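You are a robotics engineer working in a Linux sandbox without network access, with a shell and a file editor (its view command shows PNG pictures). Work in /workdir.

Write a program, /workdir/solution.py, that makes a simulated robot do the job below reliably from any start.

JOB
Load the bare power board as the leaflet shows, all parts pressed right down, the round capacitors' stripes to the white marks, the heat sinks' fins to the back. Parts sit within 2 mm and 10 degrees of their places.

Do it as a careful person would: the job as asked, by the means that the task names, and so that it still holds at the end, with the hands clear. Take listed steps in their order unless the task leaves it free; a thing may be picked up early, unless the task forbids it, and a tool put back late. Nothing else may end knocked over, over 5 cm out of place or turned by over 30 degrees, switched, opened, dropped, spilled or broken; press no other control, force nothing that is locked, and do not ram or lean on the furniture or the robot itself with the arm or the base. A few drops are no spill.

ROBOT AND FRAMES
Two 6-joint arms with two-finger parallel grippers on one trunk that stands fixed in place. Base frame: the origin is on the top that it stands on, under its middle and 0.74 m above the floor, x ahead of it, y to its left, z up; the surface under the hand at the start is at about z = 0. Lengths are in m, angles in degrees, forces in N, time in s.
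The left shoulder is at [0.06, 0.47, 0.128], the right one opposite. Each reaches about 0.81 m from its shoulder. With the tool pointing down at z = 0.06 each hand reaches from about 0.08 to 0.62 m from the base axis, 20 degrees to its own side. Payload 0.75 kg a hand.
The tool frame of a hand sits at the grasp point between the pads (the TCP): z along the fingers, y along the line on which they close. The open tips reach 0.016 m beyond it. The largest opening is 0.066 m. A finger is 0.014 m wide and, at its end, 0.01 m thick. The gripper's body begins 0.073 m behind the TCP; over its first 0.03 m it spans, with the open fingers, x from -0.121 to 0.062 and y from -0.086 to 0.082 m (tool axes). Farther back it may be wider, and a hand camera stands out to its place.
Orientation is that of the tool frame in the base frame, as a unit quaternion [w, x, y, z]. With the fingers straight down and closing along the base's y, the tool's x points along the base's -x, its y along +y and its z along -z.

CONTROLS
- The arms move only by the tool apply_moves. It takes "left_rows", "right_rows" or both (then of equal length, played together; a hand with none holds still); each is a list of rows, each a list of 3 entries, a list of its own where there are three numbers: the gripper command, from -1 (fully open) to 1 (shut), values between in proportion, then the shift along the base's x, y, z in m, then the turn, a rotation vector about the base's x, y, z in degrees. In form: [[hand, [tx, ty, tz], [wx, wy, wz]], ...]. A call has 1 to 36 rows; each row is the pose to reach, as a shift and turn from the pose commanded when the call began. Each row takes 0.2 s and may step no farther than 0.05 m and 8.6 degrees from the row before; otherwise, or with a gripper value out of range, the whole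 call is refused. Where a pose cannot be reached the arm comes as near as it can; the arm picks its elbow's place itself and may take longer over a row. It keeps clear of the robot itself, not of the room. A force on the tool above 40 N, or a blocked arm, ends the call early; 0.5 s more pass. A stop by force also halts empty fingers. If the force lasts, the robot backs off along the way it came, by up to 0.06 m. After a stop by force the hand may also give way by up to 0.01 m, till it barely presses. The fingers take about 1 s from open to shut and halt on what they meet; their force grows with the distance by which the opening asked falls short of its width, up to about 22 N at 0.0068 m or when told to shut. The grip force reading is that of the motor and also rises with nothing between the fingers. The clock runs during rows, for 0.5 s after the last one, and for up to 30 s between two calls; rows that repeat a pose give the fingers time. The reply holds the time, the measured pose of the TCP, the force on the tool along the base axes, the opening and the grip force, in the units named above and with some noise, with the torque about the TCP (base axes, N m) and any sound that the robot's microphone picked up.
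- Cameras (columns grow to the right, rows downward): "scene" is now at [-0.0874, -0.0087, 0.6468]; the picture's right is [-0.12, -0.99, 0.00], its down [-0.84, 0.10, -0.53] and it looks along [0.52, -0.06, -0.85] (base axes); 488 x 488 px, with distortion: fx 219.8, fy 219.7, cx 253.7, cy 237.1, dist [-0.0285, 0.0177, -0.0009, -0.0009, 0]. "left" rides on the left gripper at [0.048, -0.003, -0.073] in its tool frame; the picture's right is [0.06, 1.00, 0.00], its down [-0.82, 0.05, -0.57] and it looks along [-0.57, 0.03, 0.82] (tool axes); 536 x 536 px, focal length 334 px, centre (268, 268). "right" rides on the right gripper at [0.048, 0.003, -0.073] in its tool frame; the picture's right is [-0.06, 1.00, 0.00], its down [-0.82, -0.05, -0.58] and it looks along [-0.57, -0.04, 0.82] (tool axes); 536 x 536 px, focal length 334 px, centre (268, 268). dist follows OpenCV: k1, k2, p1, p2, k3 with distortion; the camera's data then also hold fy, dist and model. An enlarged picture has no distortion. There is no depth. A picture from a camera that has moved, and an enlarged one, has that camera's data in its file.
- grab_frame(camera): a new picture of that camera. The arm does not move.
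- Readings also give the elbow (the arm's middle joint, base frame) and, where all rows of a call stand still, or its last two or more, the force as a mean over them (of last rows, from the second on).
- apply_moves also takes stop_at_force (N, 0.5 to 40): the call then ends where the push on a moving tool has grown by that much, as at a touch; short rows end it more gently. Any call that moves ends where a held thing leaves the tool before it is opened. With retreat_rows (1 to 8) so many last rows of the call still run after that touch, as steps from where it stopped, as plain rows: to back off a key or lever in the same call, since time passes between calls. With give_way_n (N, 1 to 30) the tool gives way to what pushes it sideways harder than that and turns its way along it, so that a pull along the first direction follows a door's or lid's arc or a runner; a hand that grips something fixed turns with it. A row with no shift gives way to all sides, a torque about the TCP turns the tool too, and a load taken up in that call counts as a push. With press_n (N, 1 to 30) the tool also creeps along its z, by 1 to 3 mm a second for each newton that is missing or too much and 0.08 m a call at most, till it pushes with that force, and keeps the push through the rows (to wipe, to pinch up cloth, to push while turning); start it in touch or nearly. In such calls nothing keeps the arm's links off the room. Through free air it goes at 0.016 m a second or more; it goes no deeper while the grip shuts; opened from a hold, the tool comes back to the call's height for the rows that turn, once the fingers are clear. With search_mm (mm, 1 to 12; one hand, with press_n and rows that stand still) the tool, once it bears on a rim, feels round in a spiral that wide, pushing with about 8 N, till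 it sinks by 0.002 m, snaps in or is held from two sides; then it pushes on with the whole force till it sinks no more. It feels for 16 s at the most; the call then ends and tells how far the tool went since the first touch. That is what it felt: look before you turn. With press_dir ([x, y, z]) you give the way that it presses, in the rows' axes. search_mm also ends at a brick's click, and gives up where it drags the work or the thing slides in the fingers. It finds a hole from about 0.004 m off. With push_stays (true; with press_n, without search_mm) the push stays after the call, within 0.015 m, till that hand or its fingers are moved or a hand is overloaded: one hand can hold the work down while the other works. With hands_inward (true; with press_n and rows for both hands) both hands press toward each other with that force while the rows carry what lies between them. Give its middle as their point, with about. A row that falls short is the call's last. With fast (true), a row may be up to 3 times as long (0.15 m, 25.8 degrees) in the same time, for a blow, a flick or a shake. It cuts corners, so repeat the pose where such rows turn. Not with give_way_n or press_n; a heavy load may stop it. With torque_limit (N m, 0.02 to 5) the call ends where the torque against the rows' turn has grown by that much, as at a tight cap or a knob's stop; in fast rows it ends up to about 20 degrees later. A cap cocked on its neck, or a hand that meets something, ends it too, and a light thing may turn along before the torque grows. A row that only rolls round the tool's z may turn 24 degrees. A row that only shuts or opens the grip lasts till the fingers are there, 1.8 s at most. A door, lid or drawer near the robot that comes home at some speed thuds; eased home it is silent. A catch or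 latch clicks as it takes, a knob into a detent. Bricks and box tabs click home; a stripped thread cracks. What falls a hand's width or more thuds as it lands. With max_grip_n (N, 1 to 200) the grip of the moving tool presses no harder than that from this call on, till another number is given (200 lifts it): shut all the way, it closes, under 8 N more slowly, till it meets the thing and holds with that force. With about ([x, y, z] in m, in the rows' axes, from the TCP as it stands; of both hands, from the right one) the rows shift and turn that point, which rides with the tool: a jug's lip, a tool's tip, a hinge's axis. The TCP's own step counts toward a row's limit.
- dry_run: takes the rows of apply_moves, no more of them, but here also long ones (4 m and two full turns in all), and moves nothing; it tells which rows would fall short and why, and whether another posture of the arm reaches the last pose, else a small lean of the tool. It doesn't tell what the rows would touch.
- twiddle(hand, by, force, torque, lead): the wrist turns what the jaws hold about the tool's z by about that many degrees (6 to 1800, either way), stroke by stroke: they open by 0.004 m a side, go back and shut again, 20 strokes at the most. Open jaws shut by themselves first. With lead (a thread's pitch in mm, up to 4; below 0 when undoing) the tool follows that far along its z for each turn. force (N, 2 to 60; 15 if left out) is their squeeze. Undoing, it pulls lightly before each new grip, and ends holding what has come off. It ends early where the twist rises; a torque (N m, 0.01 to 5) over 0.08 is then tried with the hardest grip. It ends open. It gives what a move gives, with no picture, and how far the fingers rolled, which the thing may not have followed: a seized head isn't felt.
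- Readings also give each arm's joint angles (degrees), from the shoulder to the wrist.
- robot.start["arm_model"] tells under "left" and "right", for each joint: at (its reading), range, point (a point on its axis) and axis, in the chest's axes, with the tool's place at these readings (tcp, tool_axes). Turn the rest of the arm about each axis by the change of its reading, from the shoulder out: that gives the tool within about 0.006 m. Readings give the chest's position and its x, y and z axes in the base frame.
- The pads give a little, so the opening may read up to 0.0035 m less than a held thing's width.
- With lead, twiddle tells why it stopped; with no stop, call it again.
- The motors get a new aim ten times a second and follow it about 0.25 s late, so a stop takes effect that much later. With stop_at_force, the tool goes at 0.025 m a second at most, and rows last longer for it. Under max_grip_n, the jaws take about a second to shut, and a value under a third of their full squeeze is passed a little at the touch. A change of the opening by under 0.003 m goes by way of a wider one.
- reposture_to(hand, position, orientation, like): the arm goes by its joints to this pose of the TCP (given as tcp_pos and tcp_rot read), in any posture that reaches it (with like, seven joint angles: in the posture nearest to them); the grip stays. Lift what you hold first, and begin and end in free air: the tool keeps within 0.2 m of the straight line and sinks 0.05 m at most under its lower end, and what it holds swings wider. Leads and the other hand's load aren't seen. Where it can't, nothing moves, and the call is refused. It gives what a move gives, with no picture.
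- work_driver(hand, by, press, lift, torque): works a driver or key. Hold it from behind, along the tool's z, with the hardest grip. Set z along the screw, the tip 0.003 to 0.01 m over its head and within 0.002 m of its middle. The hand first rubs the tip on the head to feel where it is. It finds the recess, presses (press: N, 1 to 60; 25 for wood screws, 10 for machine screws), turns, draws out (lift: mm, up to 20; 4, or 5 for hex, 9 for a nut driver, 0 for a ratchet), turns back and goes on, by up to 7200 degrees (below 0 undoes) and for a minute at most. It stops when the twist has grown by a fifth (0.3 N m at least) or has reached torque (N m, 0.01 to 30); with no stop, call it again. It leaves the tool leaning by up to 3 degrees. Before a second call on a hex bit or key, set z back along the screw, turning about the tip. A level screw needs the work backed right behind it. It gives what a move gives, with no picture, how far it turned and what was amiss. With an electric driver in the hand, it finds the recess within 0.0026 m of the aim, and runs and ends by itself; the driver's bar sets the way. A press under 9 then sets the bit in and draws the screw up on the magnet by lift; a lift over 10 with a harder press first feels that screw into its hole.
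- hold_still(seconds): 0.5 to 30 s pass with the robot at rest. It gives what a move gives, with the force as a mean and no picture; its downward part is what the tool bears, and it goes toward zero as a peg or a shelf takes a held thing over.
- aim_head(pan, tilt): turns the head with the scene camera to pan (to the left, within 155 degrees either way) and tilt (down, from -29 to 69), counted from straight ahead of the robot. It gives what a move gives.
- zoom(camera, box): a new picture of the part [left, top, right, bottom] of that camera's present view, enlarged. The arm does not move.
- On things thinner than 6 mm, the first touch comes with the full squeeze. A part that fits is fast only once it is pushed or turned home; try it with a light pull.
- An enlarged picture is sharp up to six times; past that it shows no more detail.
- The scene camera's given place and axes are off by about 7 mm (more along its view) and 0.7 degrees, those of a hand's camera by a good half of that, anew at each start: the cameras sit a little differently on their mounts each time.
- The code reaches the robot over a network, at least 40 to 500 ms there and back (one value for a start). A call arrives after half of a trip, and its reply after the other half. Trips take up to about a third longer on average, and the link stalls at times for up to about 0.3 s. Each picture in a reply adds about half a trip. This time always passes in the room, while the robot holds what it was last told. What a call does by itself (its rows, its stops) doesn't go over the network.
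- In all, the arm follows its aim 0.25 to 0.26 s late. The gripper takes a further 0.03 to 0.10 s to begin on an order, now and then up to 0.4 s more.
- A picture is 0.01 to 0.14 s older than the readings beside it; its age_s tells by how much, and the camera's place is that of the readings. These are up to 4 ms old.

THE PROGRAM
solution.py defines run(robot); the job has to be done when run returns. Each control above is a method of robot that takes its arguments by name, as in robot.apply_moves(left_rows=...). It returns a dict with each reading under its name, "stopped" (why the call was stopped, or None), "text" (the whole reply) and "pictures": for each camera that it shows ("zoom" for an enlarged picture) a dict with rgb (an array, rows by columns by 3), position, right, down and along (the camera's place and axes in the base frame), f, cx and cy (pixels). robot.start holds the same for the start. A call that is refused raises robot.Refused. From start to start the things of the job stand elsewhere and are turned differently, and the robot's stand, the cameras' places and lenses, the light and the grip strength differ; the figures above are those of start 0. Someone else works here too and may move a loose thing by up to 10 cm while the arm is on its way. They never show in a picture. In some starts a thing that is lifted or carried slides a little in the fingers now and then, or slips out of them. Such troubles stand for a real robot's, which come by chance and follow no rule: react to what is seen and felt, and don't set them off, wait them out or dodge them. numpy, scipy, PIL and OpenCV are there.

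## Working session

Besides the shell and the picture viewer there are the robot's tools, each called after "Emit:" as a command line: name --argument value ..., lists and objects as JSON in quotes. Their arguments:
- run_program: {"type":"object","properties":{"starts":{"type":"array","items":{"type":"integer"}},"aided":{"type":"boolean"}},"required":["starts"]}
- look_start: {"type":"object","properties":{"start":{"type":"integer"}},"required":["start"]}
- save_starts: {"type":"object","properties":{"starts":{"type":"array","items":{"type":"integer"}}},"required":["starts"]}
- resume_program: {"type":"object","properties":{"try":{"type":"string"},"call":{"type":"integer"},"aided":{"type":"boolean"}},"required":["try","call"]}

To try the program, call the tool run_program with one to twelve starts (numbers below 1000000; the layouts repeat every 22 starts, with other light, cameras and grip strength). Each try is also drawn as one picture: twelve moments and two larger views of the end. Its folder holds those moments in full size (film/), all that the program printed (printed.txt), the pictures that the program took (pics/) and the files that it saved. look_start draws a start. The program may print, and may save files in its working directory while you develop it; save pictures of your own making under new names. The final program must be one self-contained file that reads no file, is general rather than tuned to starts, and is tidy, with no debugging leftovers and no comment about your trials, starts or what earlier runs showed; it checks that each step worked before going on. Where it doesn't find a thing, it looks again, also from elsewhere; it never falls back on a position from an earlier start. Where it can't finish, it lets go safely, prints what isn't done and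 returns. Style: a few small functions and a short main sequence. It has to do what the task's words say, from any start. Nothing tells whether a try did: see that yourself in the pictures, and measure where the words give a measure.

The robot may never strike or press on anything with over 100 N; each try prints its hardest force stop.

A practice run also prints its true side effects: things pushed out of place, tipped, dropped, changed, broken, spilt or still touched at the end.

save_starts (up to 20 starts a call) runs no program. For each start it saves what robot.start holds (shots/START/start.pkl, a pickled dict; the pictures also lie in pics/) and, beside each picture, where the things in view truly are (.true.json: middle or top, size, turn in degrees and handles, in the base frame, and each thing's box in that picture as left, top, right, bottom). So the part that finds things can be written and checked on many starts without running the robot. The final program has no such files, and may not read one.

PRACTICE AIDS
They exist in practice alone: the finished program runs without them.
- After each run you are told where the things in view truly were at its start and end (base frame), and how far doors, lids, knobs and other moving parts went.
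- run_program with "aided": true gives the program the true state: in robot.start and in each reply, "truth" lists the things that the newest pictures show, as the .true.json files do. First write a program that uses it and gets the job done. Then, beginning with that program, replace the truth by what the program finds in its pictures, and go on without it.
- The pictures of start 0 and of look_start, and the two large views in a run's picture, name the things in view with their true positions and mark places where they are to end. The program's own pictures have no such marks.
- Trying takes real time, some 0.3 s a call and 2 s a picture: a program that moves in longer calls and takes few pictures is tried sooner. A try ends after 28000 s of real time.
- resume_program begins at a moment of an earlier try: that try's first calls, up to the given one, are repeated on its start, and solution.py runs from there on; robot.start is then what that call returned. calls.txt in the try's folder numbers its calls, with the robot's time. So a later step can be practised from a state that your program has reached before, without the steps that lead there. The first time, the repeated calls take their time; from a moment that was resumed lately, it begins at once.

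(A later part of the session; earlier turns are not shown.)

```bash
cd /workdir; sed -n '1,/RESULT fuse cover/p' runs/027_start8/log.txt | cut -c1-190 | grep -v truth
```

```text
34 82 calibrated (0.1 0.1 0.1 0.2 0.2 0.2 0.2 0.2 0.2 0.3 0.3 0.2 0.1 0.1) (350.3 12.7 37.0)(0.0 0.0 -89.9) (-0.0 -0.0 -1.0 -0.1 0.2 -1.4 -0.4 -0.6 -0.7 0.1 -0.2 -1.6 0.3 0.5 -0.0 0.1 0.2 -0
36 86 gains right (9.4 10.0 10.2)
38 89 gains left (9.1 10.0 10.4)
40 94 furniture (351.3 14.7) 0
42 97 overview (197.8 14.7 12.0) 363
43 97 spot fuse 6 0.46 at (217.2 66.0 9.2) moved (-0.0 0.0 0.0) (0.0 -0.0 0.0)
44 97 spot fuse 5 0.44 at (217.1 42.3 9.6) moved (0.0 0.0 -0.0) (-0.0 -0.0 0.0)
46 117 overview (497.1 3.0 12.0) 335
47 117 spot mains capacitor 75 0.78 at (506.8 -201.7 10.9) moved (-0.0 -0.0 -0.0) (0.0 0.0 -0.0)
48 117 spot bridge rectifier 38 0.75 at (499.4 102.1 14.4) moved (0.0 0.0 0.0) (-0.0 0.0 0.0)
50 135 overview (227.4 149.3 12.0) 309
51 135 spot reservoir capacitor 39 0.72 at (150.9 254.1 11.7) moved (0.0 0.0 -0.0) (0.0 0.0 0.0)
52 135 spot mains header 56 0.77 at (342.4 176.9 11.5) moved (-0.0 0.0 0.0) (0.0 0.0 0.0)
53 135 spot bridge rectifier 9 0.57 at (279.5 191.4 15.9) moved (-0.0 0.0 -0.0) (0.0 0.0 0.0)
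55 169 overview (244.1 -155.9 12.0) 283
56 169 spot mains capacitor 76 0.83 at (242.1 -148.6 11.1) moved (-0.0 -0.0 -0.0) (-0.0 0.0 0.0)
57 169 spot output capacitor 58 0.83 at (269.3 -149.8 11.8) moved (0.0 -0.0 0.0) (-0.0 -0.0 0.0)
58 169 spot output capacitor 46 0.74 at (353.0 -374.6 22.7) moved (-0.0 0.0 -0.0) (0.0 -0.0 0.0)
60 197 overview (495.2 185.8 12.0) 240
61 197 spot output header -1 0.37 at (388.4 159.8 12.5) moved (-0.0 -0.0 -0.0) (-0.0 -0.0 0.0)
62 197 spot heat sink 8 0.39 at (438.7 183.0 23.7) moved (0.0 -0.0 0.0) (-0.0 -0.0 0.0)
64 217 overview (266.7 256.8 12.0) 216
65 217 spot output header 19 0.49 at (143.0 343.2 20.7) moved (-0.0 -0.0 0.0) (-0.0 -0.0 -0.0)
66 217 spot fuse cover 78 0.75 at (244.9 281.6 15.9) moved (0.0 -0.0 -0.0) (-0.0 0.0 0.0)
67 217 spot heat sink 111 0.66 at (448.5 315.1 29.4) moved (-0.0 -0.0 -0.0) (-0.0 -0.0 -0.0)
68 217 spot fuse 6 0.47 at (201.8 409.3 5.4) moved (-0.0 0.0 0.0) (0.0 0.0 -0.0)
69 217 spot output capacitor 65 0.82 at (351.9 316.8 23.6) moved (-0.0 -0.0 -0.0) (0.0 0.0 0.0)
70 217 spot output header 2 0.38 at (239.6 199.5 11.9) moved (0.0 0.0 0.0) (0.0 0.0 0.0)
71 217 spot fuse -8 0.07 at (346.4 237.7 13.9) moved (0.0 0.0 0.0) (0.0 -0.0 0.0)
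73 271 overview (211.3 -300.3 12.0) 183
74 271 spot ring choke 70 0.76 at (360.0 -406.0 25.3) moved (-0.0 0.0 -0.0) (0.0 0.0 0.0)
75 271 spot heat sink 53 0.52 at (161.8 -241.4 13.4) moved (0.0 -0.0 -0.0) (0.0 0.0 0.0)
76 271 spot fuse 23 0.63 at (133.9 -393.3 9.9) moved (-0.0 0.0 0.0) (-0.0 0.0 -0.0)
78 296 overview (526.3 -282.8 12.0) 138
79 296 spot standby transformer 53 0.62 at (530.5 -410.5 12.4) moved (-0.0 -0.0 -0.0) (-0.0 -0.0 0.0)
80 296 spot output header 52 0.73 at (536.9 -270.3 5.4) moved (0.0 0.0 0.0) (0.0 -0.0 -0.0)
82 313 overview (211.3 -317.8 12.0) 109
84 316 overview (341.3 388.0 12.0) 96
85 316 spot main transformer 108 0.63 at (531.9 345.8 22.8) moved (-0.0 -0.0 -0.0) (-0.0 0.0 -0.0)
87 324 overview (596.3 -230.3 12.0) 46
88 324 spot relay 64 0.81 at (482.0 -462.8 10.1) moved (0.0 0.0 -0.0) (-0.0 0.0 0.0)
90 329 overview (183.3 399.7 12.0) 37
91 329 spot line choke 93 0.70 at (417.1 509.5 10.6) moved (0.0 -0.0 0.0) (0.0 -0.0 -0.0)
92 329 spot fuse -4 0.20 at (258.9 323.6 4.0) moved (0.0 0.0 -0.0) (-0.0 -0.0 -0.0)
94 348 overview (456.3 -405.3 12.0) 21
95 348 spot bridge rectifier 3 0.42 at (440.1 -407.6 15.9) moved (-0.0 0.0 0.0) (-0.0 -0.0 -0.0)
97 360 overview (141.3 -440.3 12.0) 17
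99 364 overview (482.5 530.9 12.0) 14
101 367 overview (183.3 525.7 12.0) 9
102 367 spot mains capacitor 22 0.43 at (180.1 524.3 17.2) moved (0.0 0.0 -0.0) (0.0 0.0 0.0)
104 380 overview (596.3 522.2 12.0) 4
106 384 overview (578.8 -510.3 12.0) 2
106 384 checkpoint ==== filled 0 loose 24 cpu 241 rss 221 wall 19:45
108 391 first fuse -4 0.31 at (138.9 -404.9 5.4) moved (5.7 -10.5 -3.0) (-123.0 127.3 6.3)
110 397 first fuse 4 0.43 at (217.6 71.2 20.9) moved (3.7 1.3 -1.3) (164.2 -45.3 -10.9)
112 402 first fuse 7 0.51 at (202.7 389.4 16.0) moved (-2.5 -8.6 -3.1) (25.6 157.4 32.2)
114 407 first fuse 5 0.45 at (214.7 48.2 21.5) moved (0.8 1.3 -0.5) (165.6 -55.0 13.5)
116 411 overview (351.3 14.7 43.6) 667
117 411 spot fuse 3 0.57 at (412.0 -5.3 37.4) moved (0.0 0.0 0.0) (0.0 -0.0 0.0)
118 411 spot fuse 1 0.38 at (367.3 60.9 44.0) moved (0.0 0.0 -0.0) (-0.0 0.0 0.0)
119 411 spot fuse -1 0.43 at (324.3 -28.9 39.0) moved (0.0 -0.0 -0.0) (-0.0 -0.0 -0.0)
120 411 spot fuse 1 0.40 at (362.3 -48.6 42.6) moved (0.0 0.0 0.0) (-0.0 0.0 -0.0)
121 411 spot fuse -3 0.37 at (350.1 -8.8 41.6) moved (0.0 0.0 0.0) (0.0 0.0 0.0)
122 411 spot fuse 3 0.44 at (316.8 -87.0 43.6) moved (-0.0 0.0 -0.0) (0.0 0.0 -0.0)
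123 411 spot fuse -0 0.45 at (281.7 -87.8 47.2) moved (-0.0 -0.0 0.0) (0.0 -0.0 0.0)
124 411 spot fuse -1 0.44 at (312.7 4.8 41.3) moved (-0.0 0.0 0.0) (0.0 0.0 -0.0)
125 411 spot fuse -1 0.43 at (411.0 32.4 45.7) moved (0.0 0.0 0.0) (0.0 0.0 -0.0)
126 411 spot fuse 3 0.55 at (273.4 -24.2 34.7) moved (0.0 0.0 -0.0) (0.0 0.0 -0.0)
127 411 spot fuse -3 0.39 at (282.1 123.1 38.5) moved (0.0 0.0 0.0) (-0.0 0.0 -0.0)
128 411 spot fuse -5 0.33 at (416.2 -73.4 44.0) moved (-0.0 -0.0 -0.0) (0.0 0.0 -0.0)
129 411 spot fuse 1 0.50 at (321.0 50.4 42.1) moved (0.0 -0.0 -0.0) (0.0 0.0 0.0)
131 438 overview (346.3 -95.3 35.8) 618
132 438 spot fuse 1 0.51 at (355.6 105.3 43.3) moved (-0.0 0.0 -0.0) (0.0 0.0 0.0)
133 438 spot fuse 2 0.41 at (364.4 -93.5 40.5) moved (0.0 0.0 -0.0) (-0.0 0.0 0.0)
134 438 spot fuse 5 0.50 at (282.4 79.6 43.4) moved (0.0 0.0 -0.0) (0.0 0.0 0.0)
135 438 spot fuse -3 0.38 at (285.1 2.2 40.0) moved (0.0 -0.0 0.0) (0.0 -0.0 -0.0)
136 438 spot fuse -0 0.47 at (315.1 -51.2 41.2) moved (0.0 0.0 -0.0) (0.0 0.0 0.0)
137 438 spot fuse 7 0.47 at (219.5 65.9 10.2) moved (0.0 -0.0 -0.0) (0.0 0.0 0.0)
138 438 spot fuse 7 0.47 at (219.3 42.7 9.4) moved (0.0 0.0 -0.0) (-0.0 0.0 0.0)
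139 438 spot fuse 6 0.54 at (270.7 -105.2 41.6) moved (0.0 0.0 0.0) (-0.0 -0.0 -0.0)
140 438 spot fuse -6 0.31 at (378.4 -13.8 43.4) moved (0.0 0.0 0.0) (-0.0 -0.0 -0.0)
142 457 first fuse 7 0.48 at (215.9 45.5 20.7) moved (-5.9 -11.5 1.1) (-0.3 44.2 -174.0)
144 461 first fuse 6 0.48 at (216.8 43.3 16.8) moved (-5.1 9.6 -3.1) (-3.9 -53.2 170.7)
146 466 first fuse 12 0.50 at (270.4 -105.8 46.2) moved (-0.7 1.5 -0.2) (-4.1 -0.0 -1.3)
148 469 first fuse 4 0.55 at (277.8 59.2 48.1) moved (-4.9 -15.2 -0.1) (-70.6 -46.3 63.5)
150 474 overview (408.2 143.8 32.8) 563
151 474 spot fuse -4 0.34 at (380.1 18.7 41.7) moved (0.0 -0.0 0.0) (-0.0 0.0 -0.0)
152 474 spot fuse 10 0.64 at (412.4 113.0 41.4) moved (0.0 0.0 0.0) (0.0 -0.0 -0.0)
153 474 spot fuse -1 0.42 at (326.9 120.5 41.7) moved (0.0 -0.0 0.0) (-0.0 -0.0 0.0)
154 474 spot fuse -2 0.38 at (424.5 -6.6 34.4) moved (0.0 0.0 0.0) (0.0 -0.0 0.0)
156 483 first fuse 9 0.62 at (407.7 109.6 50.0) moved (0.0 -3.2 0.5) (-91.4 -16.6 144.8)
158 489 examine fuse -10 0.35 at (410.0 109.9 45.9) moved (2.3 0.3 -4.1) (1.1 1.1 -0.9)
160 494 overview (265.1 146.6 20.5) 529
161 494 spot fuse -1 0.41 at (278.8 25.7 37.1) moved (0.0 -0.0 -0.0) (-0.0 0.0 0.0)
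162 494 spot fuse 0 0.36 at (419.5 192.3 12.2) moved (0.0 0.0 0.0) (-0.0 -0.0 0.0)
164 500 overview (118.0 -30.3 12.0) 482
165 500 spot fuse 22 0.60 at (86.3 -86.4 9.2) moved (-0.0 0.0 0.0) (0.0 -0.0 -0.0)
166 500 spot fuse 1 0.50 at (323.2 51.9 35.8) moved (-0.0 0.0 0.0) (0.0 0.0 0.0)
167 500 spot fuse -2 0.40 at (306.6 108.6 46.9) moved (0.0 0.0 0.0) (0.0 0.0 0.0)
168 500 spot fuse 0 0.49 at (273.5 -42.2 37.1) moved (-0.0 -0.0 0.0) (0.0 -0.0 0.0)
170 510 first fuse 36 0.75 at (84.0 -84.8 0.6) moved (-1.5 1.3 -6.2) (-98.9 -115.7 -41.3)
173 523 examine fuse 57 0.67 at (83.6 -85.8 3.0) moved (-0.4 -1.0 2.4) (40.6 71.0 13.1)
173 523 pick fuse 14.53 left (-0.0 1.0 0.0) (0.0 0.0 1.0) (-0.1 -1.0 0.0) (0.5 3.9 -0.0)
174 533 missed left (13.3 -2.6 3.8) (-83.7 38.8 61.4 -5.2 73.4 46.7) (-85.1 38.7 62.3 -5.1 73.2 48.3)
no free way for the right arm; trying again
175 534 checkpoint ==== filled 0 loose 21 cpu 313 rss 221 wall 19:51
178 544 first fuse 37 0.78 at (84.1 -85.8 2.6) moved (0.4 0.1 -0.4) (133.7 -112.5 -6.9)
180 549 examine fuse 46 0.61 at (84.2 -85.6 2.6) moved (0.1 0.2 -0.0) (-2.3 -6.3 2.1)
180 549 pick fuse 13.33 left (0.1 1.0 -0.0) (0.0 0.0 1.0) (0.0 -1.0 0.0) (0.0 3.5 -0.0)
no free way for the left arm; trying again
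181 565 checkpoint ==== filled 0 loose 21 cpu 325 rss 221 wall 19:52
183 571 first fuse 40 0.79 at (83.8 -84.8 -0.0) moved (-0.3 0.8 -2.6) (108.9 135.2 -10.9)
186 585 examine fuse 56 0.66 at (84.0 -85.2 2.9) moved (0.2 -0.4 2.9) (8.8 5.4 -1.1)
186 585 pick fuse 17.52 left (0.0 1.0 0.0) (0.0 -0.0 -1.0) (0.1 -1.0 0.0) (-0.5 3.9 0.0)
189 598 again fuse 32 0.71 at (83.3 -84.4 2.8) moved (-0.8 0.8 -0.1) (0.3 -0.2 0.1)
191 602 reached (0.1 -1.0 -0.3) (0.8 1.0 7.4)
192 603 pinch fuse 0.00 6.30 (-0.2 0.3 -0.5)(0.1 -0.1 -0.1)
the fingers missed the fuse; trying again
192 603 checkpoint ==== filled 0 loose 21 cpu 333 rss 221 wall 19:53
no free way for the left arm; trying again
195 616 checkpoint ==== filled 0 loose 21 cpu 341 rss 221 wall 19:53
197 622 reply None ['right hand out of reach, approached as far as the arm can: row 6 (row 6: the arm would meet the other arm; short by 0.005 m and 3.0 degrees)']
197 622 missed right (39.6 -54.3 15.0) (60.3 6.1 111.6 23.4 77.5 -30.4) (78.4 13.7 100.5 9.0 76.3 -22.8)
the right arm did not arrive; trying again
197 622 checkpoint ==== filled 0 loose 21 cpu 342 rss 221 wall 19:53
201 632 reply None ['right hand out of reach, approached as far as the arm can: row 4 (row 4: the arm would meet the other arm; short by 0.03 m and 7.0 degrees)']
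202 633 missed right (41.1 -55.2 57.9) (65.4 9.4 98.2 14.6 94.5 -20.7) (78.4 13.7 100.5 9.0 76.3 -22.8)
the right arm did not arrive; trying again
RESULT fuse False 634 250
204 635 reply None ['left hand out of reach, approached as far as the arm can: row 1 (row 1: the arm would meet the other arm; short by 0.01 m and 1.0 degrees)']
206 638 checkpoint ==== filled 0 loose 21 cpu 345 rss 221 wall 19:53
209 647 first fuse cover 69 0.81 at (246.0 278.4 20.9) moved (0.2 0.5 -6.0) (20.1 -5.7 -1.3)
211 653 examine fuse cover 142 0.77 at (245.6 278.0 22.1) moved (-0.3 -0.4 1.2) (2.1 3.9 -179.8)
211 653 pick fuse cover 2.40 left (-0.0 0.0 1.0) (-0.0 -1.0 0.0) (-0.0 0.0 -1.0) (0.0 0.0 8.5)
213 658 again fuse cover 83 0.83 at (245.7 278.4 21.9) moved (0.1 0.4 -0.1) (0.2 -0.1 0.3)
215 662 reached (0.6 -0.2 0.3) (1.1 -0.3 3.4)
216 664 pinch fuse cover 14.20 15.00 (-1.2 0.3 -1.1)(-0.0 -0.3 -0.2)
218 666 inspect fuse cover 64 0.83 at (-0.7 -0.5 12.5) moved (0.6 -0.5 1.7) (-0.5 -2.7 0.2)
220 669 print 328.54 0.93 (-0.2 -0.0 -0.1)(-0.0 0.0 -0.0)
221 669 inspect fuse cover 68 0.82 at (-0.0 -0.6 11.5) moved (0.7 -0.1 -1.1) (0.4 1.8 -0.1)
225 676 above (0.2 -0.4 9.8)(-0.1 -0.1 -0.1) off 0.5 9.8 F (-0.5 -0.4 -3.8) w 14.2
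226 677 down (-0.3 0.1 7.0)(-0.1 -0.2 -0.1) off 0.3 7.1 F (0.4 -1.7 3.0) w 14.2
227 678 pushed (-0.8 0.2 5.1)(-0.1 -0.2 -0.0) off 0.8 5.1 F (1.9 -4.3 2.0) w 14.2
228 679 pushed (-1.1 0.1 3.7)(-0.1 -0.1 -0.0) off 1.1 3.7 F (0.9 -1.1 3.2) w 14.2
229 681 pushed (-0.9 -0.0 1.6)(-0.1 -0.3 -0.0) off 0.9 1.7 F (1.9 -4.5 3.8) w 14.2
230 682 heard heard: snap 1
230 682 pushed (-0.8 0.2 -0.1)(-0.1 -0.3 -0.0) off 0.8 -0.0 F (2.6 -3.5 4.2) w 14.2
233 685 seated fuse cover 79 0.83 at (281.1 70.1 44.2) moved (-0.1 0.3 0.8) (0.3 -0.3 -0.3)
235 690 print 238.97 0.91 (0.1 0.3 -0.1)(-0.0 -0.1 -0.0)
238 694 top press left (0.6 -0.4 -0.1) (-0.3 1.2 7.0) (-0.0 0.0)
239 696 top press left (0.6 -0.4 -0.1) (0.0 -1.7 9.2) (-0.0 0.0)
240 697 top press left (0.6 -0.4 -0.1) (0.5 -0.9 10.5) (-0.0 0.0)
243 700 seated fuse cover 89 0.84 at (281.1 69.6 44.2) moved (-0.4 -0.1 0.9) (0.2 0.8 -0.1)
RESULT fuse cover True 700 63
```

```bash
cd /workdir; for s in 0 3 6; do grep checkpoint runs/027_start$s/log.txt | awk '{printf "%s@%s ",$2,$NF}'; echo; done; awk '$1>=500 && $1<=560 || /trying/ && p {print} {p=($1>=500 && $1<=560)}' runs/027_start12/log.txt | cut -c1-200 | head -70
```

```text
381@19:51 457@19:54 732@20:04 962@20:17 1054@20:20 1122@20:23 1209@20:27 1287@20:31 1407@20:37 1546@20:43 1608@20:46 1683@20:49 1764@20:52 1866@20:57 1976@21:03 2068@21:08 2151@21:12 2286@21:19 2360@21:23 2451@21:28 2556@21:33 2653@21:38 2777@21:45 
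428@19:49 526@19:52 582@19:54 680@19:57 718@19:59 820@20:03 910@20:08 1004@20:13 1088@20:17 1151@20:19 1171@20:21 1241@20:24 1639@20:46 2114@21:09 2251@21:17 2356@21:22 2465@21:28 2505@21:30 2548@21:32 2718@21:40 2798@21:45 2864@21:47 2945@21:51 3094@21:56 3217@22:00 3332@22:03 
332@19:48 395@19:51 486@19:54 634@19:59 701@20:02 744@20:04 802@20:07 868@20:11 981@20:17 1073@20:21 1192@20:27 1284@20:32 1398@20:38 1478@20:43 1567@20:48 1597@20:49 1681@20:54 1776@20:58 1904@21:05 2065@21:14 2214@21:22 
504 1012 top press left (0.8 -0.3 -0.2) (-0.7 -1.4 5.8) (-0.0 0.0)
505 1013 top press left (0.8 -0.3 -0.4) (-1.1 1.4 11.5) (-0.0 0.0)
506 1014 top press left (0.8 -0.4 -0.5) (-1.3 2.8 11.9) (-0.0 0.0)
509 1017 seated ring choke 58 0.71 at (268.3 111.6 49.7) moved (-0.0 0.2 -0.7) (0.5 0.3 -0.1)
509 1017 checkpoint ==== filled 9 loose 17 cpu 399 rss 230 wall 20:01
511 1021 first line choke 92 0.77 at (378.8 440.2 27.2) moved (0.0 1.1 -0.4) (-2.1 -1.6 -179.7)
513 1026 examine line choke 162 0.74 at (378.9 439.8 27.7) moved (0.0 -0.4 0.5) (1.0 -0.6 -0.3)
513 1026 pick line choke 1.29 left (-0.0 0.0 1.0) (0.0 1.0 0.0) (0.0 0.0 -1.0) (0.0 -0.0 10.5)
515 1035 again line choke 88 0.79 at (379.1 439.9 27.7) moved (0.2 0.1 0.0) (0.1 -0.1 0.1)
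517 1038 reached (-0.0 -0.1 0.7) (1.4 -0.5 3.3)
518 1039 pinch line choke 16.10 17.39 (-0.0 0.2 -0.7)(0.1 -0.0 0.1)
519 1041 reply stopped in row 5 (left hand): the held thing left the tool; the commanded pose is now the measured one ['stopped in row 5 (left hand): the held thing left the tool; the commanded pose i
the line choke has slipped out of the fingers; trying again
521 1043 checkpoint ==== filled 9 loose 16 cpu 410 rss 230 wall 20:01
524 1046 overview (367.4 446.3 12.0) 560
525 1046 spot line choke 91 0.77 at (370.7 444.0 20.3) moved (-0.0 -0.0 -0.0) (-0.0 0.0 -0.0)
527 1050 first line choke 85 0.75 at (371.1 442.6 26.7) moved (0.6 0.4 -1.4) (-1.8 -3.6 -180.0)
529 1056 examine line choke 161 0.72 at (371.0 442.5 27.5) moved (-0.1 -0.1 0.8) (-0.3 -0.1 179.9)
529 1056 pick line choke 1.34 left (0.0 -0.0 1.0) (-0.0 -1.0 0.0) (-0.0 0.0 -1.0) (-0.0 0.0 10.5)
531 1070 again line choke 86 0.77 at (370.7 442.3 27.6) moved (-0.4 -0.2 0.1) (-0.0 0.2 -0.1)
533 1073 reached (0.2 -0.1 -0.3) (1.0 0.2 3.3)
534 1074 pinch line choke 16.00 17.39 (0.1 0.0 1.3)(-0.2 -0.1 0.1)
535 1076 reply stopped in row 5 (left hand): the held thing left the tool; the commanded pose is now the measured one ['stopped in row 5 (left hand): the held thing left the tool; the commanded pose i
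the line choke has slipped out of the fingers; trying again
537 1078 checkpoint ==== filled 9 loose 16 cpu 423 rss 230 wall 20:03
540 1081 overview (367.4 446.3 12.0) 560
541 1081 spot line choke -45 0.26 at (221.6 278.2 46.2) moved (-0.0 0.0 -0.0) (-0.0 0.0 -0.0)
543 1081 spot line choke -46 0.33 at (258.6 278.0 48.3) moved (-0.0 0.0 -0.0) (0.0 0.0 -0.0)
545 1081 spot line choke -47 0.25 at (305.8 288.4 48.0) moved (0.0 -0.0 -0.0) (0.0 -0.0 0.0)
546 1081 spot line choke -23 0.31 at (351.0 285.5 50.2) moved (-0.0 0.0 -0.0) (-0.0 -0.0 0.0)
547 1081 spot line choke 93 0.77 at (362.6 443.0 23.0) moved (0.0 0.0 -0.0) (0.0 0.0 0.0)
549 1096 first line choke 94 0.79 at (363.0 444.0 25.8) moved (0.0 -1.1 -2.3) (1.2 6.3 -179.7)
551 1102 examine line choke 158 0.71 at (363.3 444.8 27.7) moved (0.3 0.8 1.9) (-1.6 0.2 0.4)
551 1102 pick line choke 1.35 left (-0.0 -0.0 1.0) (-0.0 -1.0 0.0) (-0.0 0.0 -1.0) (-0.0 0.0 10.5)
553 1111 again line choke 84 0.77 at (363.1 444.9 27.7) moved (-0.2 0.1 -0.0) (0.1 0.3 -0.2)
555 1114 reached (-0.2 -0.7 0.6) (-0.3 0.4 3.1)
556 1116 pinch line choke 16.30 17.39 (0.2 -0.0 -0.2)(0.3 -0.2 0.1)
557 1118 reply stopped in row 5 (left hand): the held thing left the tool; the commanded pose is now the measured one ['stopped in row 5 (left hand): the held thing left the tool; the commanded pose i
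the line choke has slipped out of the fingers; trying again
559 1119 checkpoint ==== filled 9 loose 16 cpu 446 rss 230 wall 20:04
```

```bash
cd /workdir; awk '$1+0>=568 && $1+0<=700 || (/trying|truth/ && p) {print} $1+0>0{p=($1>=568 && $1<=700)}' runs/027_start8/log.txt | cut -c1-200 | head -90
```

```text
568 1333 seated mains capacitor 63 0.84 at (280.1 12.6 46.6) moved (-0.2 0.3 0.4) (-0.9 -0.5 -0.4)
     truth (280.0 13.0 44.0) minus belief (-0.1 0.4 -2.6)  yaw 90.0 tilt 0
568 1333 checkpoint ==== filled 7 loose 14 cpu 474 rss 229 wall 20:08
570 1337 first ring choke 80 0.83 at (359.6 -403.2 26.2) moved (1.5 0.0 -2.3) (0.5 -0.1 0.4)
572 1342 examine ring choke 134 0.73 at (358.6 -403.5 28.1) moved (-1.0 -0.3 1.9) (-0.3 -0.3 0.2)
     truth (358.0 -403.0 26.0) minus belief (-0.6 0.5 -2.1)  yaw 157.0 tilt 0
572 1342 pick ring choke 1.54 right (0.0 0.0 1.0) (0.0 1.0 0.0) (0.0 0.0 -1.0) (0.0 -0.0 12.5)
574 1350 again ring choke 80 0.90 at (358.5 -403.6 28.1) moved (-0.0 -0.1 -0.0) (-0.3 -0.1 -0.4)
     truth (358.0 -403.0 26.0) minus belief (-0.5 0.6 -2.1)  yaw 157.0 tilt 0
577 1355 reached (-0.2 -0.8 -0.4) (-3.8 -1.4 0.3)
578 1356 pinch ring choke 11.30 11.60 (0.0 -0.0 0.2)(-0.0 0.2 0.2)
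580 1358 inspect ring choke 53 0.82 at (-0.2 0.2 10.2) moved (-0.3 0.2 1.0) (0.1 -1.4 0.4)
582 1367 heard heard: thud 1
582 1367 reply stopped in row 8 (right hand): the held thing left the tool; the commanded pose is now the measured one ['stopped in row 8 (right hand): the held thing left the tool; the commanded pose
the ring choke has slipped out of the fingers; trying again
584 1369 checkpoint ==== filled 7 loose 13 cpu 486 rss 229 wall 20:10
587 1373 overview (386.3 -335.3 12.0) 667
588 1373 spot ring choke 77 0.83 at (401.7 -377.0 25.2) moved (-0.0 0.0 -0.0) (-0.0 -0.0 -0.0)
590 1378 first ring choke 80 0.86 at (400.7 -376.0 26.8) moved (3.3 -1.8 -6.8) (-0.8 31.0 -177.2)
592 1384 examine ring choke 149 0.82 at (400.4 -375.9 27.7) moved (-0.3 0.1 1.0) (0.1 0.6 0.2)
     truth (399.0 -375.0 26.0) minus belief (-1.4 0.9 -1.7)  yaw 161.0 tilt 10
592 1384 pick ring choke 1.39 right (0.1 -0.2 1.0) (-0.0 -1.0 0.0) (-0.0 0.0 -1.0) (-0.0 0.0 12.5)
594 1392 again ring choke 72 0.87 at (400.5 -375.8 27.8) moved (0.1 0.1 0.0) (-0.0 -0.5 -0.3)
     truth (399.0 -375.0 26.0) minus belief (-1.5 0.8 -1.8)  yaw 161.0 tilt 10
596 1396 reached (1.0 0.2 -0.3) (1.2 0.0 3.2)
597 1397 pinch ring choke 11.70 11.60 (-1.0 0.1 -0.3)(-0.1 -0.2 0.3)
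599 1399 inspect ring choke 51 0.84 at (-1.5 0.2 9.5) moved (-0.4 0.2 0.8) (0.3 -2.5 0.3)
600 1403 reply stopped in row 9 (right hand): the held thing left the tool; the commanded pose is now the measured one ['stopped in row 9 (right hand): the held thing left the tool; the commanded pose
the ring choke has slipped out of the fingers; trying again
602 1405 checkpoint ==== filled 7 loose 13 cpu 496 rss 229 wall 20:11
605 1408 overview (421.3 -265.3 12.0) 667
607 1412 overview (412.2 -384.0 12.0) 613
608 1412 spot ring choke 70 0.83 at (414.4 -344.3 23.6) moved (-0.0 0.0 -0.0) (-0.0 0.0 0.0)
610 1416 first ring choke 77 0.88 at (413.4 -344.1 28.0) moved (0.1 -0.0 -1.2) (-0.7 -2.7 0.2)
612 1423 examine ring choke 123 0.71 at (413.1 -343.9 29.4) moved (-0.3 0.3 1.4) (1.3 6.0 179.5)
     truth (412.0 -344.0 27.0) minus belief (-1.1 -0.1 -2.4)  yaw 168.0 tilt 2
612 1423 pick ring choke 1.29 right (0.0 0.0 1.0) (-0.0 -1.0 0.0) (-0.0 0.0 -1.0) (-0.0 0.0 12.5)
614 1431 again ring choke 75 0.89 at (412.9 -343.9 29.4) moved (-0.2 -0.1 -0.1) (-0.1 -0.3 0.1)
     truth (412.0 -344.0 27.0) minus belief (-0.9 -0.1 -2.4)  yaw 168.0 tilt 2
616 1435 reached (0.1 0.4 -0.9) (0.9 1.1 3.1)
617 1437 pinch ring choke 11.40 11.60 (0.4 -0.0 0.4)(-0.1 -0.2 0.3)
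619 1439 inspect ring choke 50 0.80 at (-0.2 0.2 10.2) moved (-0.6 0.2 0.8) (0.1 -2.2 0.5)
620 1442 reply stopped in row 8 (right hand): the held thing left the tool; the commanded pose is now the measured one ['stopped in row 8 (right hand): the held thing left the tool; the commanded pose
the ring choke has slipped out of the fingers; trying again
622 1444 checkpoint ==== filled 7 loose 13 cpu 509 rss 229 wall 20:13
625 1448 overview (421.3 -265.3 12.0) 667
627 1450 overview (419.6 -150.3 20.8) 616
628 1450 spot ring choke -7 0.31 at (362.3 -27.4 40.2) moved (0.0 0.0 0.0) (-0.0 0.0 0.0)
630 1456 overview (467.2 -400.9 12.0) 597
631 1456 spot ring choke 68 0.79 at (418.2 -337.0 23.7) moved (-0.0 -0.0 -0.0) (0.0 -0.0 -0.0)
633 1461 first ring choke 80 0.86 at (416.8 -336.5 28.6) moved (0.7 -0.3 -0.9) (-0.3 -1.1 0.3)
635 1467 examine ring choke 132 0.75 at (416.2 -336.0 29.9) moved (-0.6 0.5 1.3) (-0.0 0.1 -0.6)
     truth (415.0 -336.0 28.0) minus belief (-1.2 0.0 -1.9)  yaw 170.0 tilt 7
635 1467 pick ring choke 2.69 right (-0.0 -0.1 1.0) (-0.0 -1.0 0.0) (0.3 -0.0 -1.0) (0.2 0.0 12.9)
637 1481 again ring choke 66 0.89 at (416.1 -335.8 29.8) moved (-0.1 0.2 -0.0) (0.7 0.1 0.4)
     truth (415.0 -336.0 28.0) minus belief (-1.1 -0.2 -1.8)  yaw 170.0 tilt 7
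640 1486 reached (-0.3 0.4 0.6) (-6.3 -2.6 -0.4)
641 1487 pinch ring choke 11.40 11.60 (-0.1 -0.7 -0.6)(0.2 0.3 0.0)
643 1489 inspect ring choke 53 0.85 at (-0.8 0.1 9.4) moved (-0.8 0.1 0.7) (0.6 1.8 0.5)
644 1492 reply stopped in row 8 (right hand): the held thing left the tool; the commanded pose is now the measured one ['stopped in row 8 (right hand): the held thing left the tool; the commanded pose
the ring choke has slipped out of the fingers; trying again
646 1495 checkpoint ==== filled 7 loose 13 cpu 524 rss 229 wall 20:15
649 1498 overview (422.9 -232.7 13.7) 667
650 1498 spot ring choke 69 0.64 at (423.3 -274.4 16.1) moved (-0.0 -0.0 0.0) (0.0 0.0 -0.0)
652 1504 first ring choke 68 0.65 at (423.3 -274.4 19.4) moved (0.1 0.3 -2.6) (-2.2 1.2 0.4)
654 1511 examine ring choke 129 0.66 at (423.4 -274.8 20.6) moved (0.0 -0.4 1.2) (-1.0 0.7 -0.1)
     truth (421.0 -277.0 22.0) minus belief (-2.4 -2.2 1.4)  yaw 141.0 tilt 93
654 1511 pick ring choke 12.93 right (-0.0 1.0 -0.1) (1.0 -0.0 0.0) (-0.0 -1.0 0.3) (-0.0 2.8 12.8)
656 1518 again ring choke 72 0.70 at (423.3 -274.6 20.7) moved (-0.1 0.2 0.1) (-0.0 -0.0 -0.1)
     truth (421.0 -277.0 22.0) minus belief (-2.3 -2.4 1.3)  yaw 141.0 tilt 93
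658 1522 reached (0.4 0.1 0.8) (1.1 1.1 3.4)
659 1523 pinch ring choke 23.40 23.90 (-1.3 -0.8 -1.0)(0.3 -0.5 -0.1)
661 1525 inspect ring choke 73 0.74 at (-0.3 0.2 11.5) moved (1.1 0.2 -0.4) (0.4 0.9 -0.1)
661 1525 pass 7.74 (0.0 1.0 0.0) (-0.3 0.0 -1.0) (-0.2 -0.0 12.9)
664 1534 inspect ring choke 71 0.73 at (-0.2 0.1 11.5) moved (0.1 -0.1 -0.0) (0.4 0.0 0.2)
665 1534 again ring choke 63 0.87 at (263.9 -160.3 126.8) moved (-0.8 0.2 -0.1) (0.6 0.6 -0.6)
     truth (264.0 -163.0 126.0) minus belief (0.1 -2.7 -0.8)  yaw -139.0 tilt 52
669 1541 reached (0.2 -1.4 0.1) (1.8 -4.7 0.8)
670 1542 pinch ring choke 11.40 11.60 (-1.3 -0.3 0.2)(-0.2 -0.0 -0.0)
673 1546 inspect ring choke 50 0.83 at (-1.1 -0.5 10.5) moved (0.2 -0.5 0.9) (0.0 -0.9 -0.2)
675 1555 print -1.45 0.29 (-113.6 43.0 13.5)(8.3 -0.9 -2.1)
676 1555 inspect ring choke 50 0.83 at (-1.2 -0.6 10.6) moved (-0.1 -0.1 0.2) (0.2 -0.1 0.1)
682 1564 above (-0.6 -0.4 4.6)(-0.2 0.2 -0.2) off 0.7 4.6 F (2.6 -4.9 -0.2) w 11.4
683 1565 down (0.3 0.6 1.3)(0.0 0.0 -0.3) off 0.7 1.3 F (0.9 -1.6 2.9) w 11.4
684 1566 pushed (-1.8 -0.6 -2.8)(-0.3 0.6 -0.3) off 1.9 -2.7 F (0.3 -2.7 1.0) w 11.4
685 1566 inspect ring choke 53 0.88 at (-1.1 -0.6 10.5) moved (0.1 -0.0 -0.2) (0.1 -0.1 0.1)
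685 1566 seen (-2.0 -1.0 -2.5)(-0.4 0.7 -0.4) off 2.3 -2.4 F (0.3 -2.7 1.0) w 11.4
     truth (318.0 -40.0 46.0) minus belief (-0.7 -0.4 -1.7) in seat (-1.4 -1.6 9.3) yaw 90.0 tilt 1
688 1571 seated ring choke -18 0.28 at (319.7 -41.4 51.7) moved (0.1 -0.0 1.5) (-0.1 -0.7 -0.3)
     truth (334.0 -39.0 14.0) minus belief (14.3 2.4 -37.7)  yaw 96.0 tilt 93
```

View /workdir/runs/027_start12/film.png

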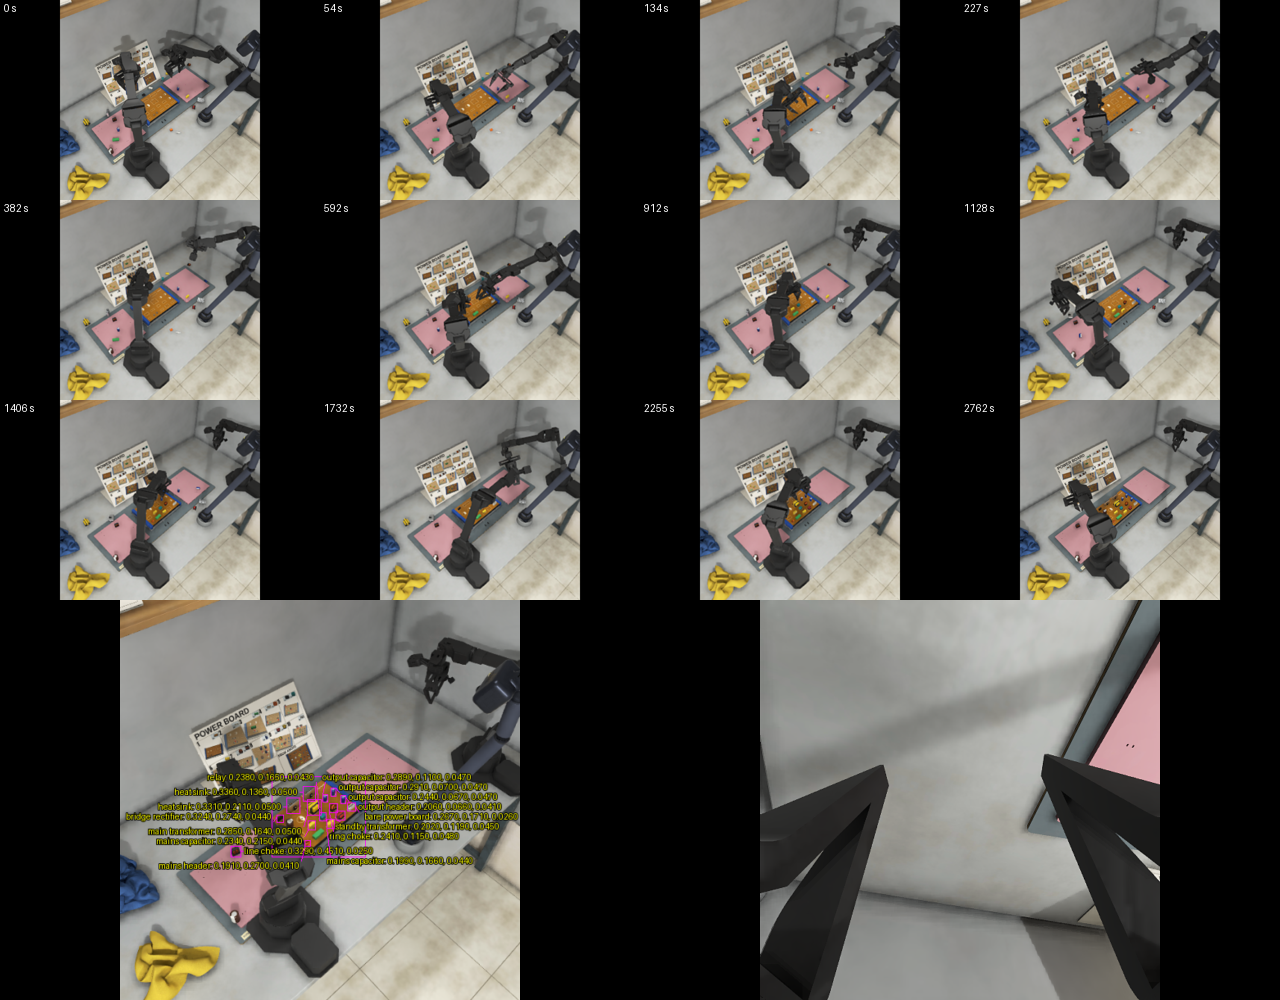

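```bash
cd /workdir; grep -n -E " print " runs/027_start12/log.txt | awk '{print $1,$2,$4,$5,$6,$7,$8,$9,$10}' | awk '{gsub(/[()]/," "); if ($5*$5+$6*$6>4 || $4<0.6) print}'; awk '$1+0>=1095 && $1+0<=1127 || (/trying|truth/ && p) {print} $1+0>0{p=($1>=1095 && $1<=1127)}' runs/027_start12/log.txt | cut -c1-170; cd dev; python3 show.py 400 3 027s12:511 027s12:513 027s12:515 027s8:570 027s8:580 027s8:590
```

```text
474:664 1371 269.79 0.85  -8.4 -27.3 -0.0  -0.1 -0.1 3.4 
1095 2426 overview (444.4 -190.7 12.0) 269
1097 2429 overview (167.1 574.6 12.0) 237
1098 2429 spot reservoir capacitor 102 0.80 at (147.5 582.6 30.1) moved (0.0 -0.0 -0.0) (-0.0 0.0 0.0)
1100 2441 first reservoir capacitor 103 0.83 at (147.7 581.3 31.0) moved (0.3 -1.7 1.4) (0.3 -0.1 -0.4)
1102 2454 examine reservoir capacitor 183 0.77 at (148.0 581.0 32.1) moved (0.3 -0.4 1.1) (0.2 0.3 0.3)
1102 2454 pick reservoir capacitor 3.23 left (-0.0 0.0 1.0) (1.0 0.2 0.0) (-0.1 0.3 -1.0) (0.3 -1.3 22.6)
1104 2474 again reservoir capacitor 82 0.83 at (148.0 580.9 32.1) moved (0.0 -0.1 -0.0) (-0.2 0.1 -0.1)
1107 2478 reached (0.4 -0.1 -0.2) (0.2 0.4 4.3)
1108 2479 pinch reservoir capacitor 24.50 24.89 (-1.2 -0.2 0.8)(-0.1 -0.5 1.1)
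1109 2481 reply stopped in row 5 (left hand): the held thing left the tool; the commanded pose is now the measured one ['stopped in row 5 (left hand): the held thing left
the reservoir capacitor has slipped out of the fingers; trying again
1111 2483 checkpoint ==== filled 17 loose 5 cpu 1158 rss 261 wall 20:57
1114 2485 overview (164.2 594.8 12.0) 560
1115 2485 spot reservoir capacitor 68 0.77 at (147.8 578.0 30.3) moved (0.0 -0.0 0.0) (0.0 0.0 0.0)
1117 2494 first reservoir capacitor 83 0.84 at (147.3 579.6 31.2) moved (-0.5 1.7 1.2) (4.3 1.0 -0.4)
1119 2505 examine reservoir capacitor 177 0.76 at (146.7 580.0 32.1) moved (-0.6 0.4 0.9) (1.5 1.9 0.2)
1119 2505 pick reservoir capacitor 3.64 left (-0.0 -0.0 1.0) (0.9 0.5 0.0) (-0.1 0.2 -1.0) (0.6 -1.2 22.6)
1121 2529 again reservoir capacitor 78 0.82 at (146.9 579.9 32.1) moved (0.3 -0.1 -0.0) (-0.2 0.1 0.0)
1123 2532 reached (-0.0 0.4 -0.6) (-0.3 0.3 3.6)
1124 2534 pinch reservoir capacitor 24.20 25.00 (-0.6 -0.6 0.4)(-0.1 -0.4 1.0)
1125 2536 reply stopped in row 5 (left hand): the held thing left the tool; the commanded pose is now the measured one ['stopped in row 5 (left hand): the held thing left
the reservoir capacitor has slipped out of the fingers; trying again
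1127 2537 checkpoint ==== filled 17 loose 5 cpu 1197 rss 261 wall 20:59
```

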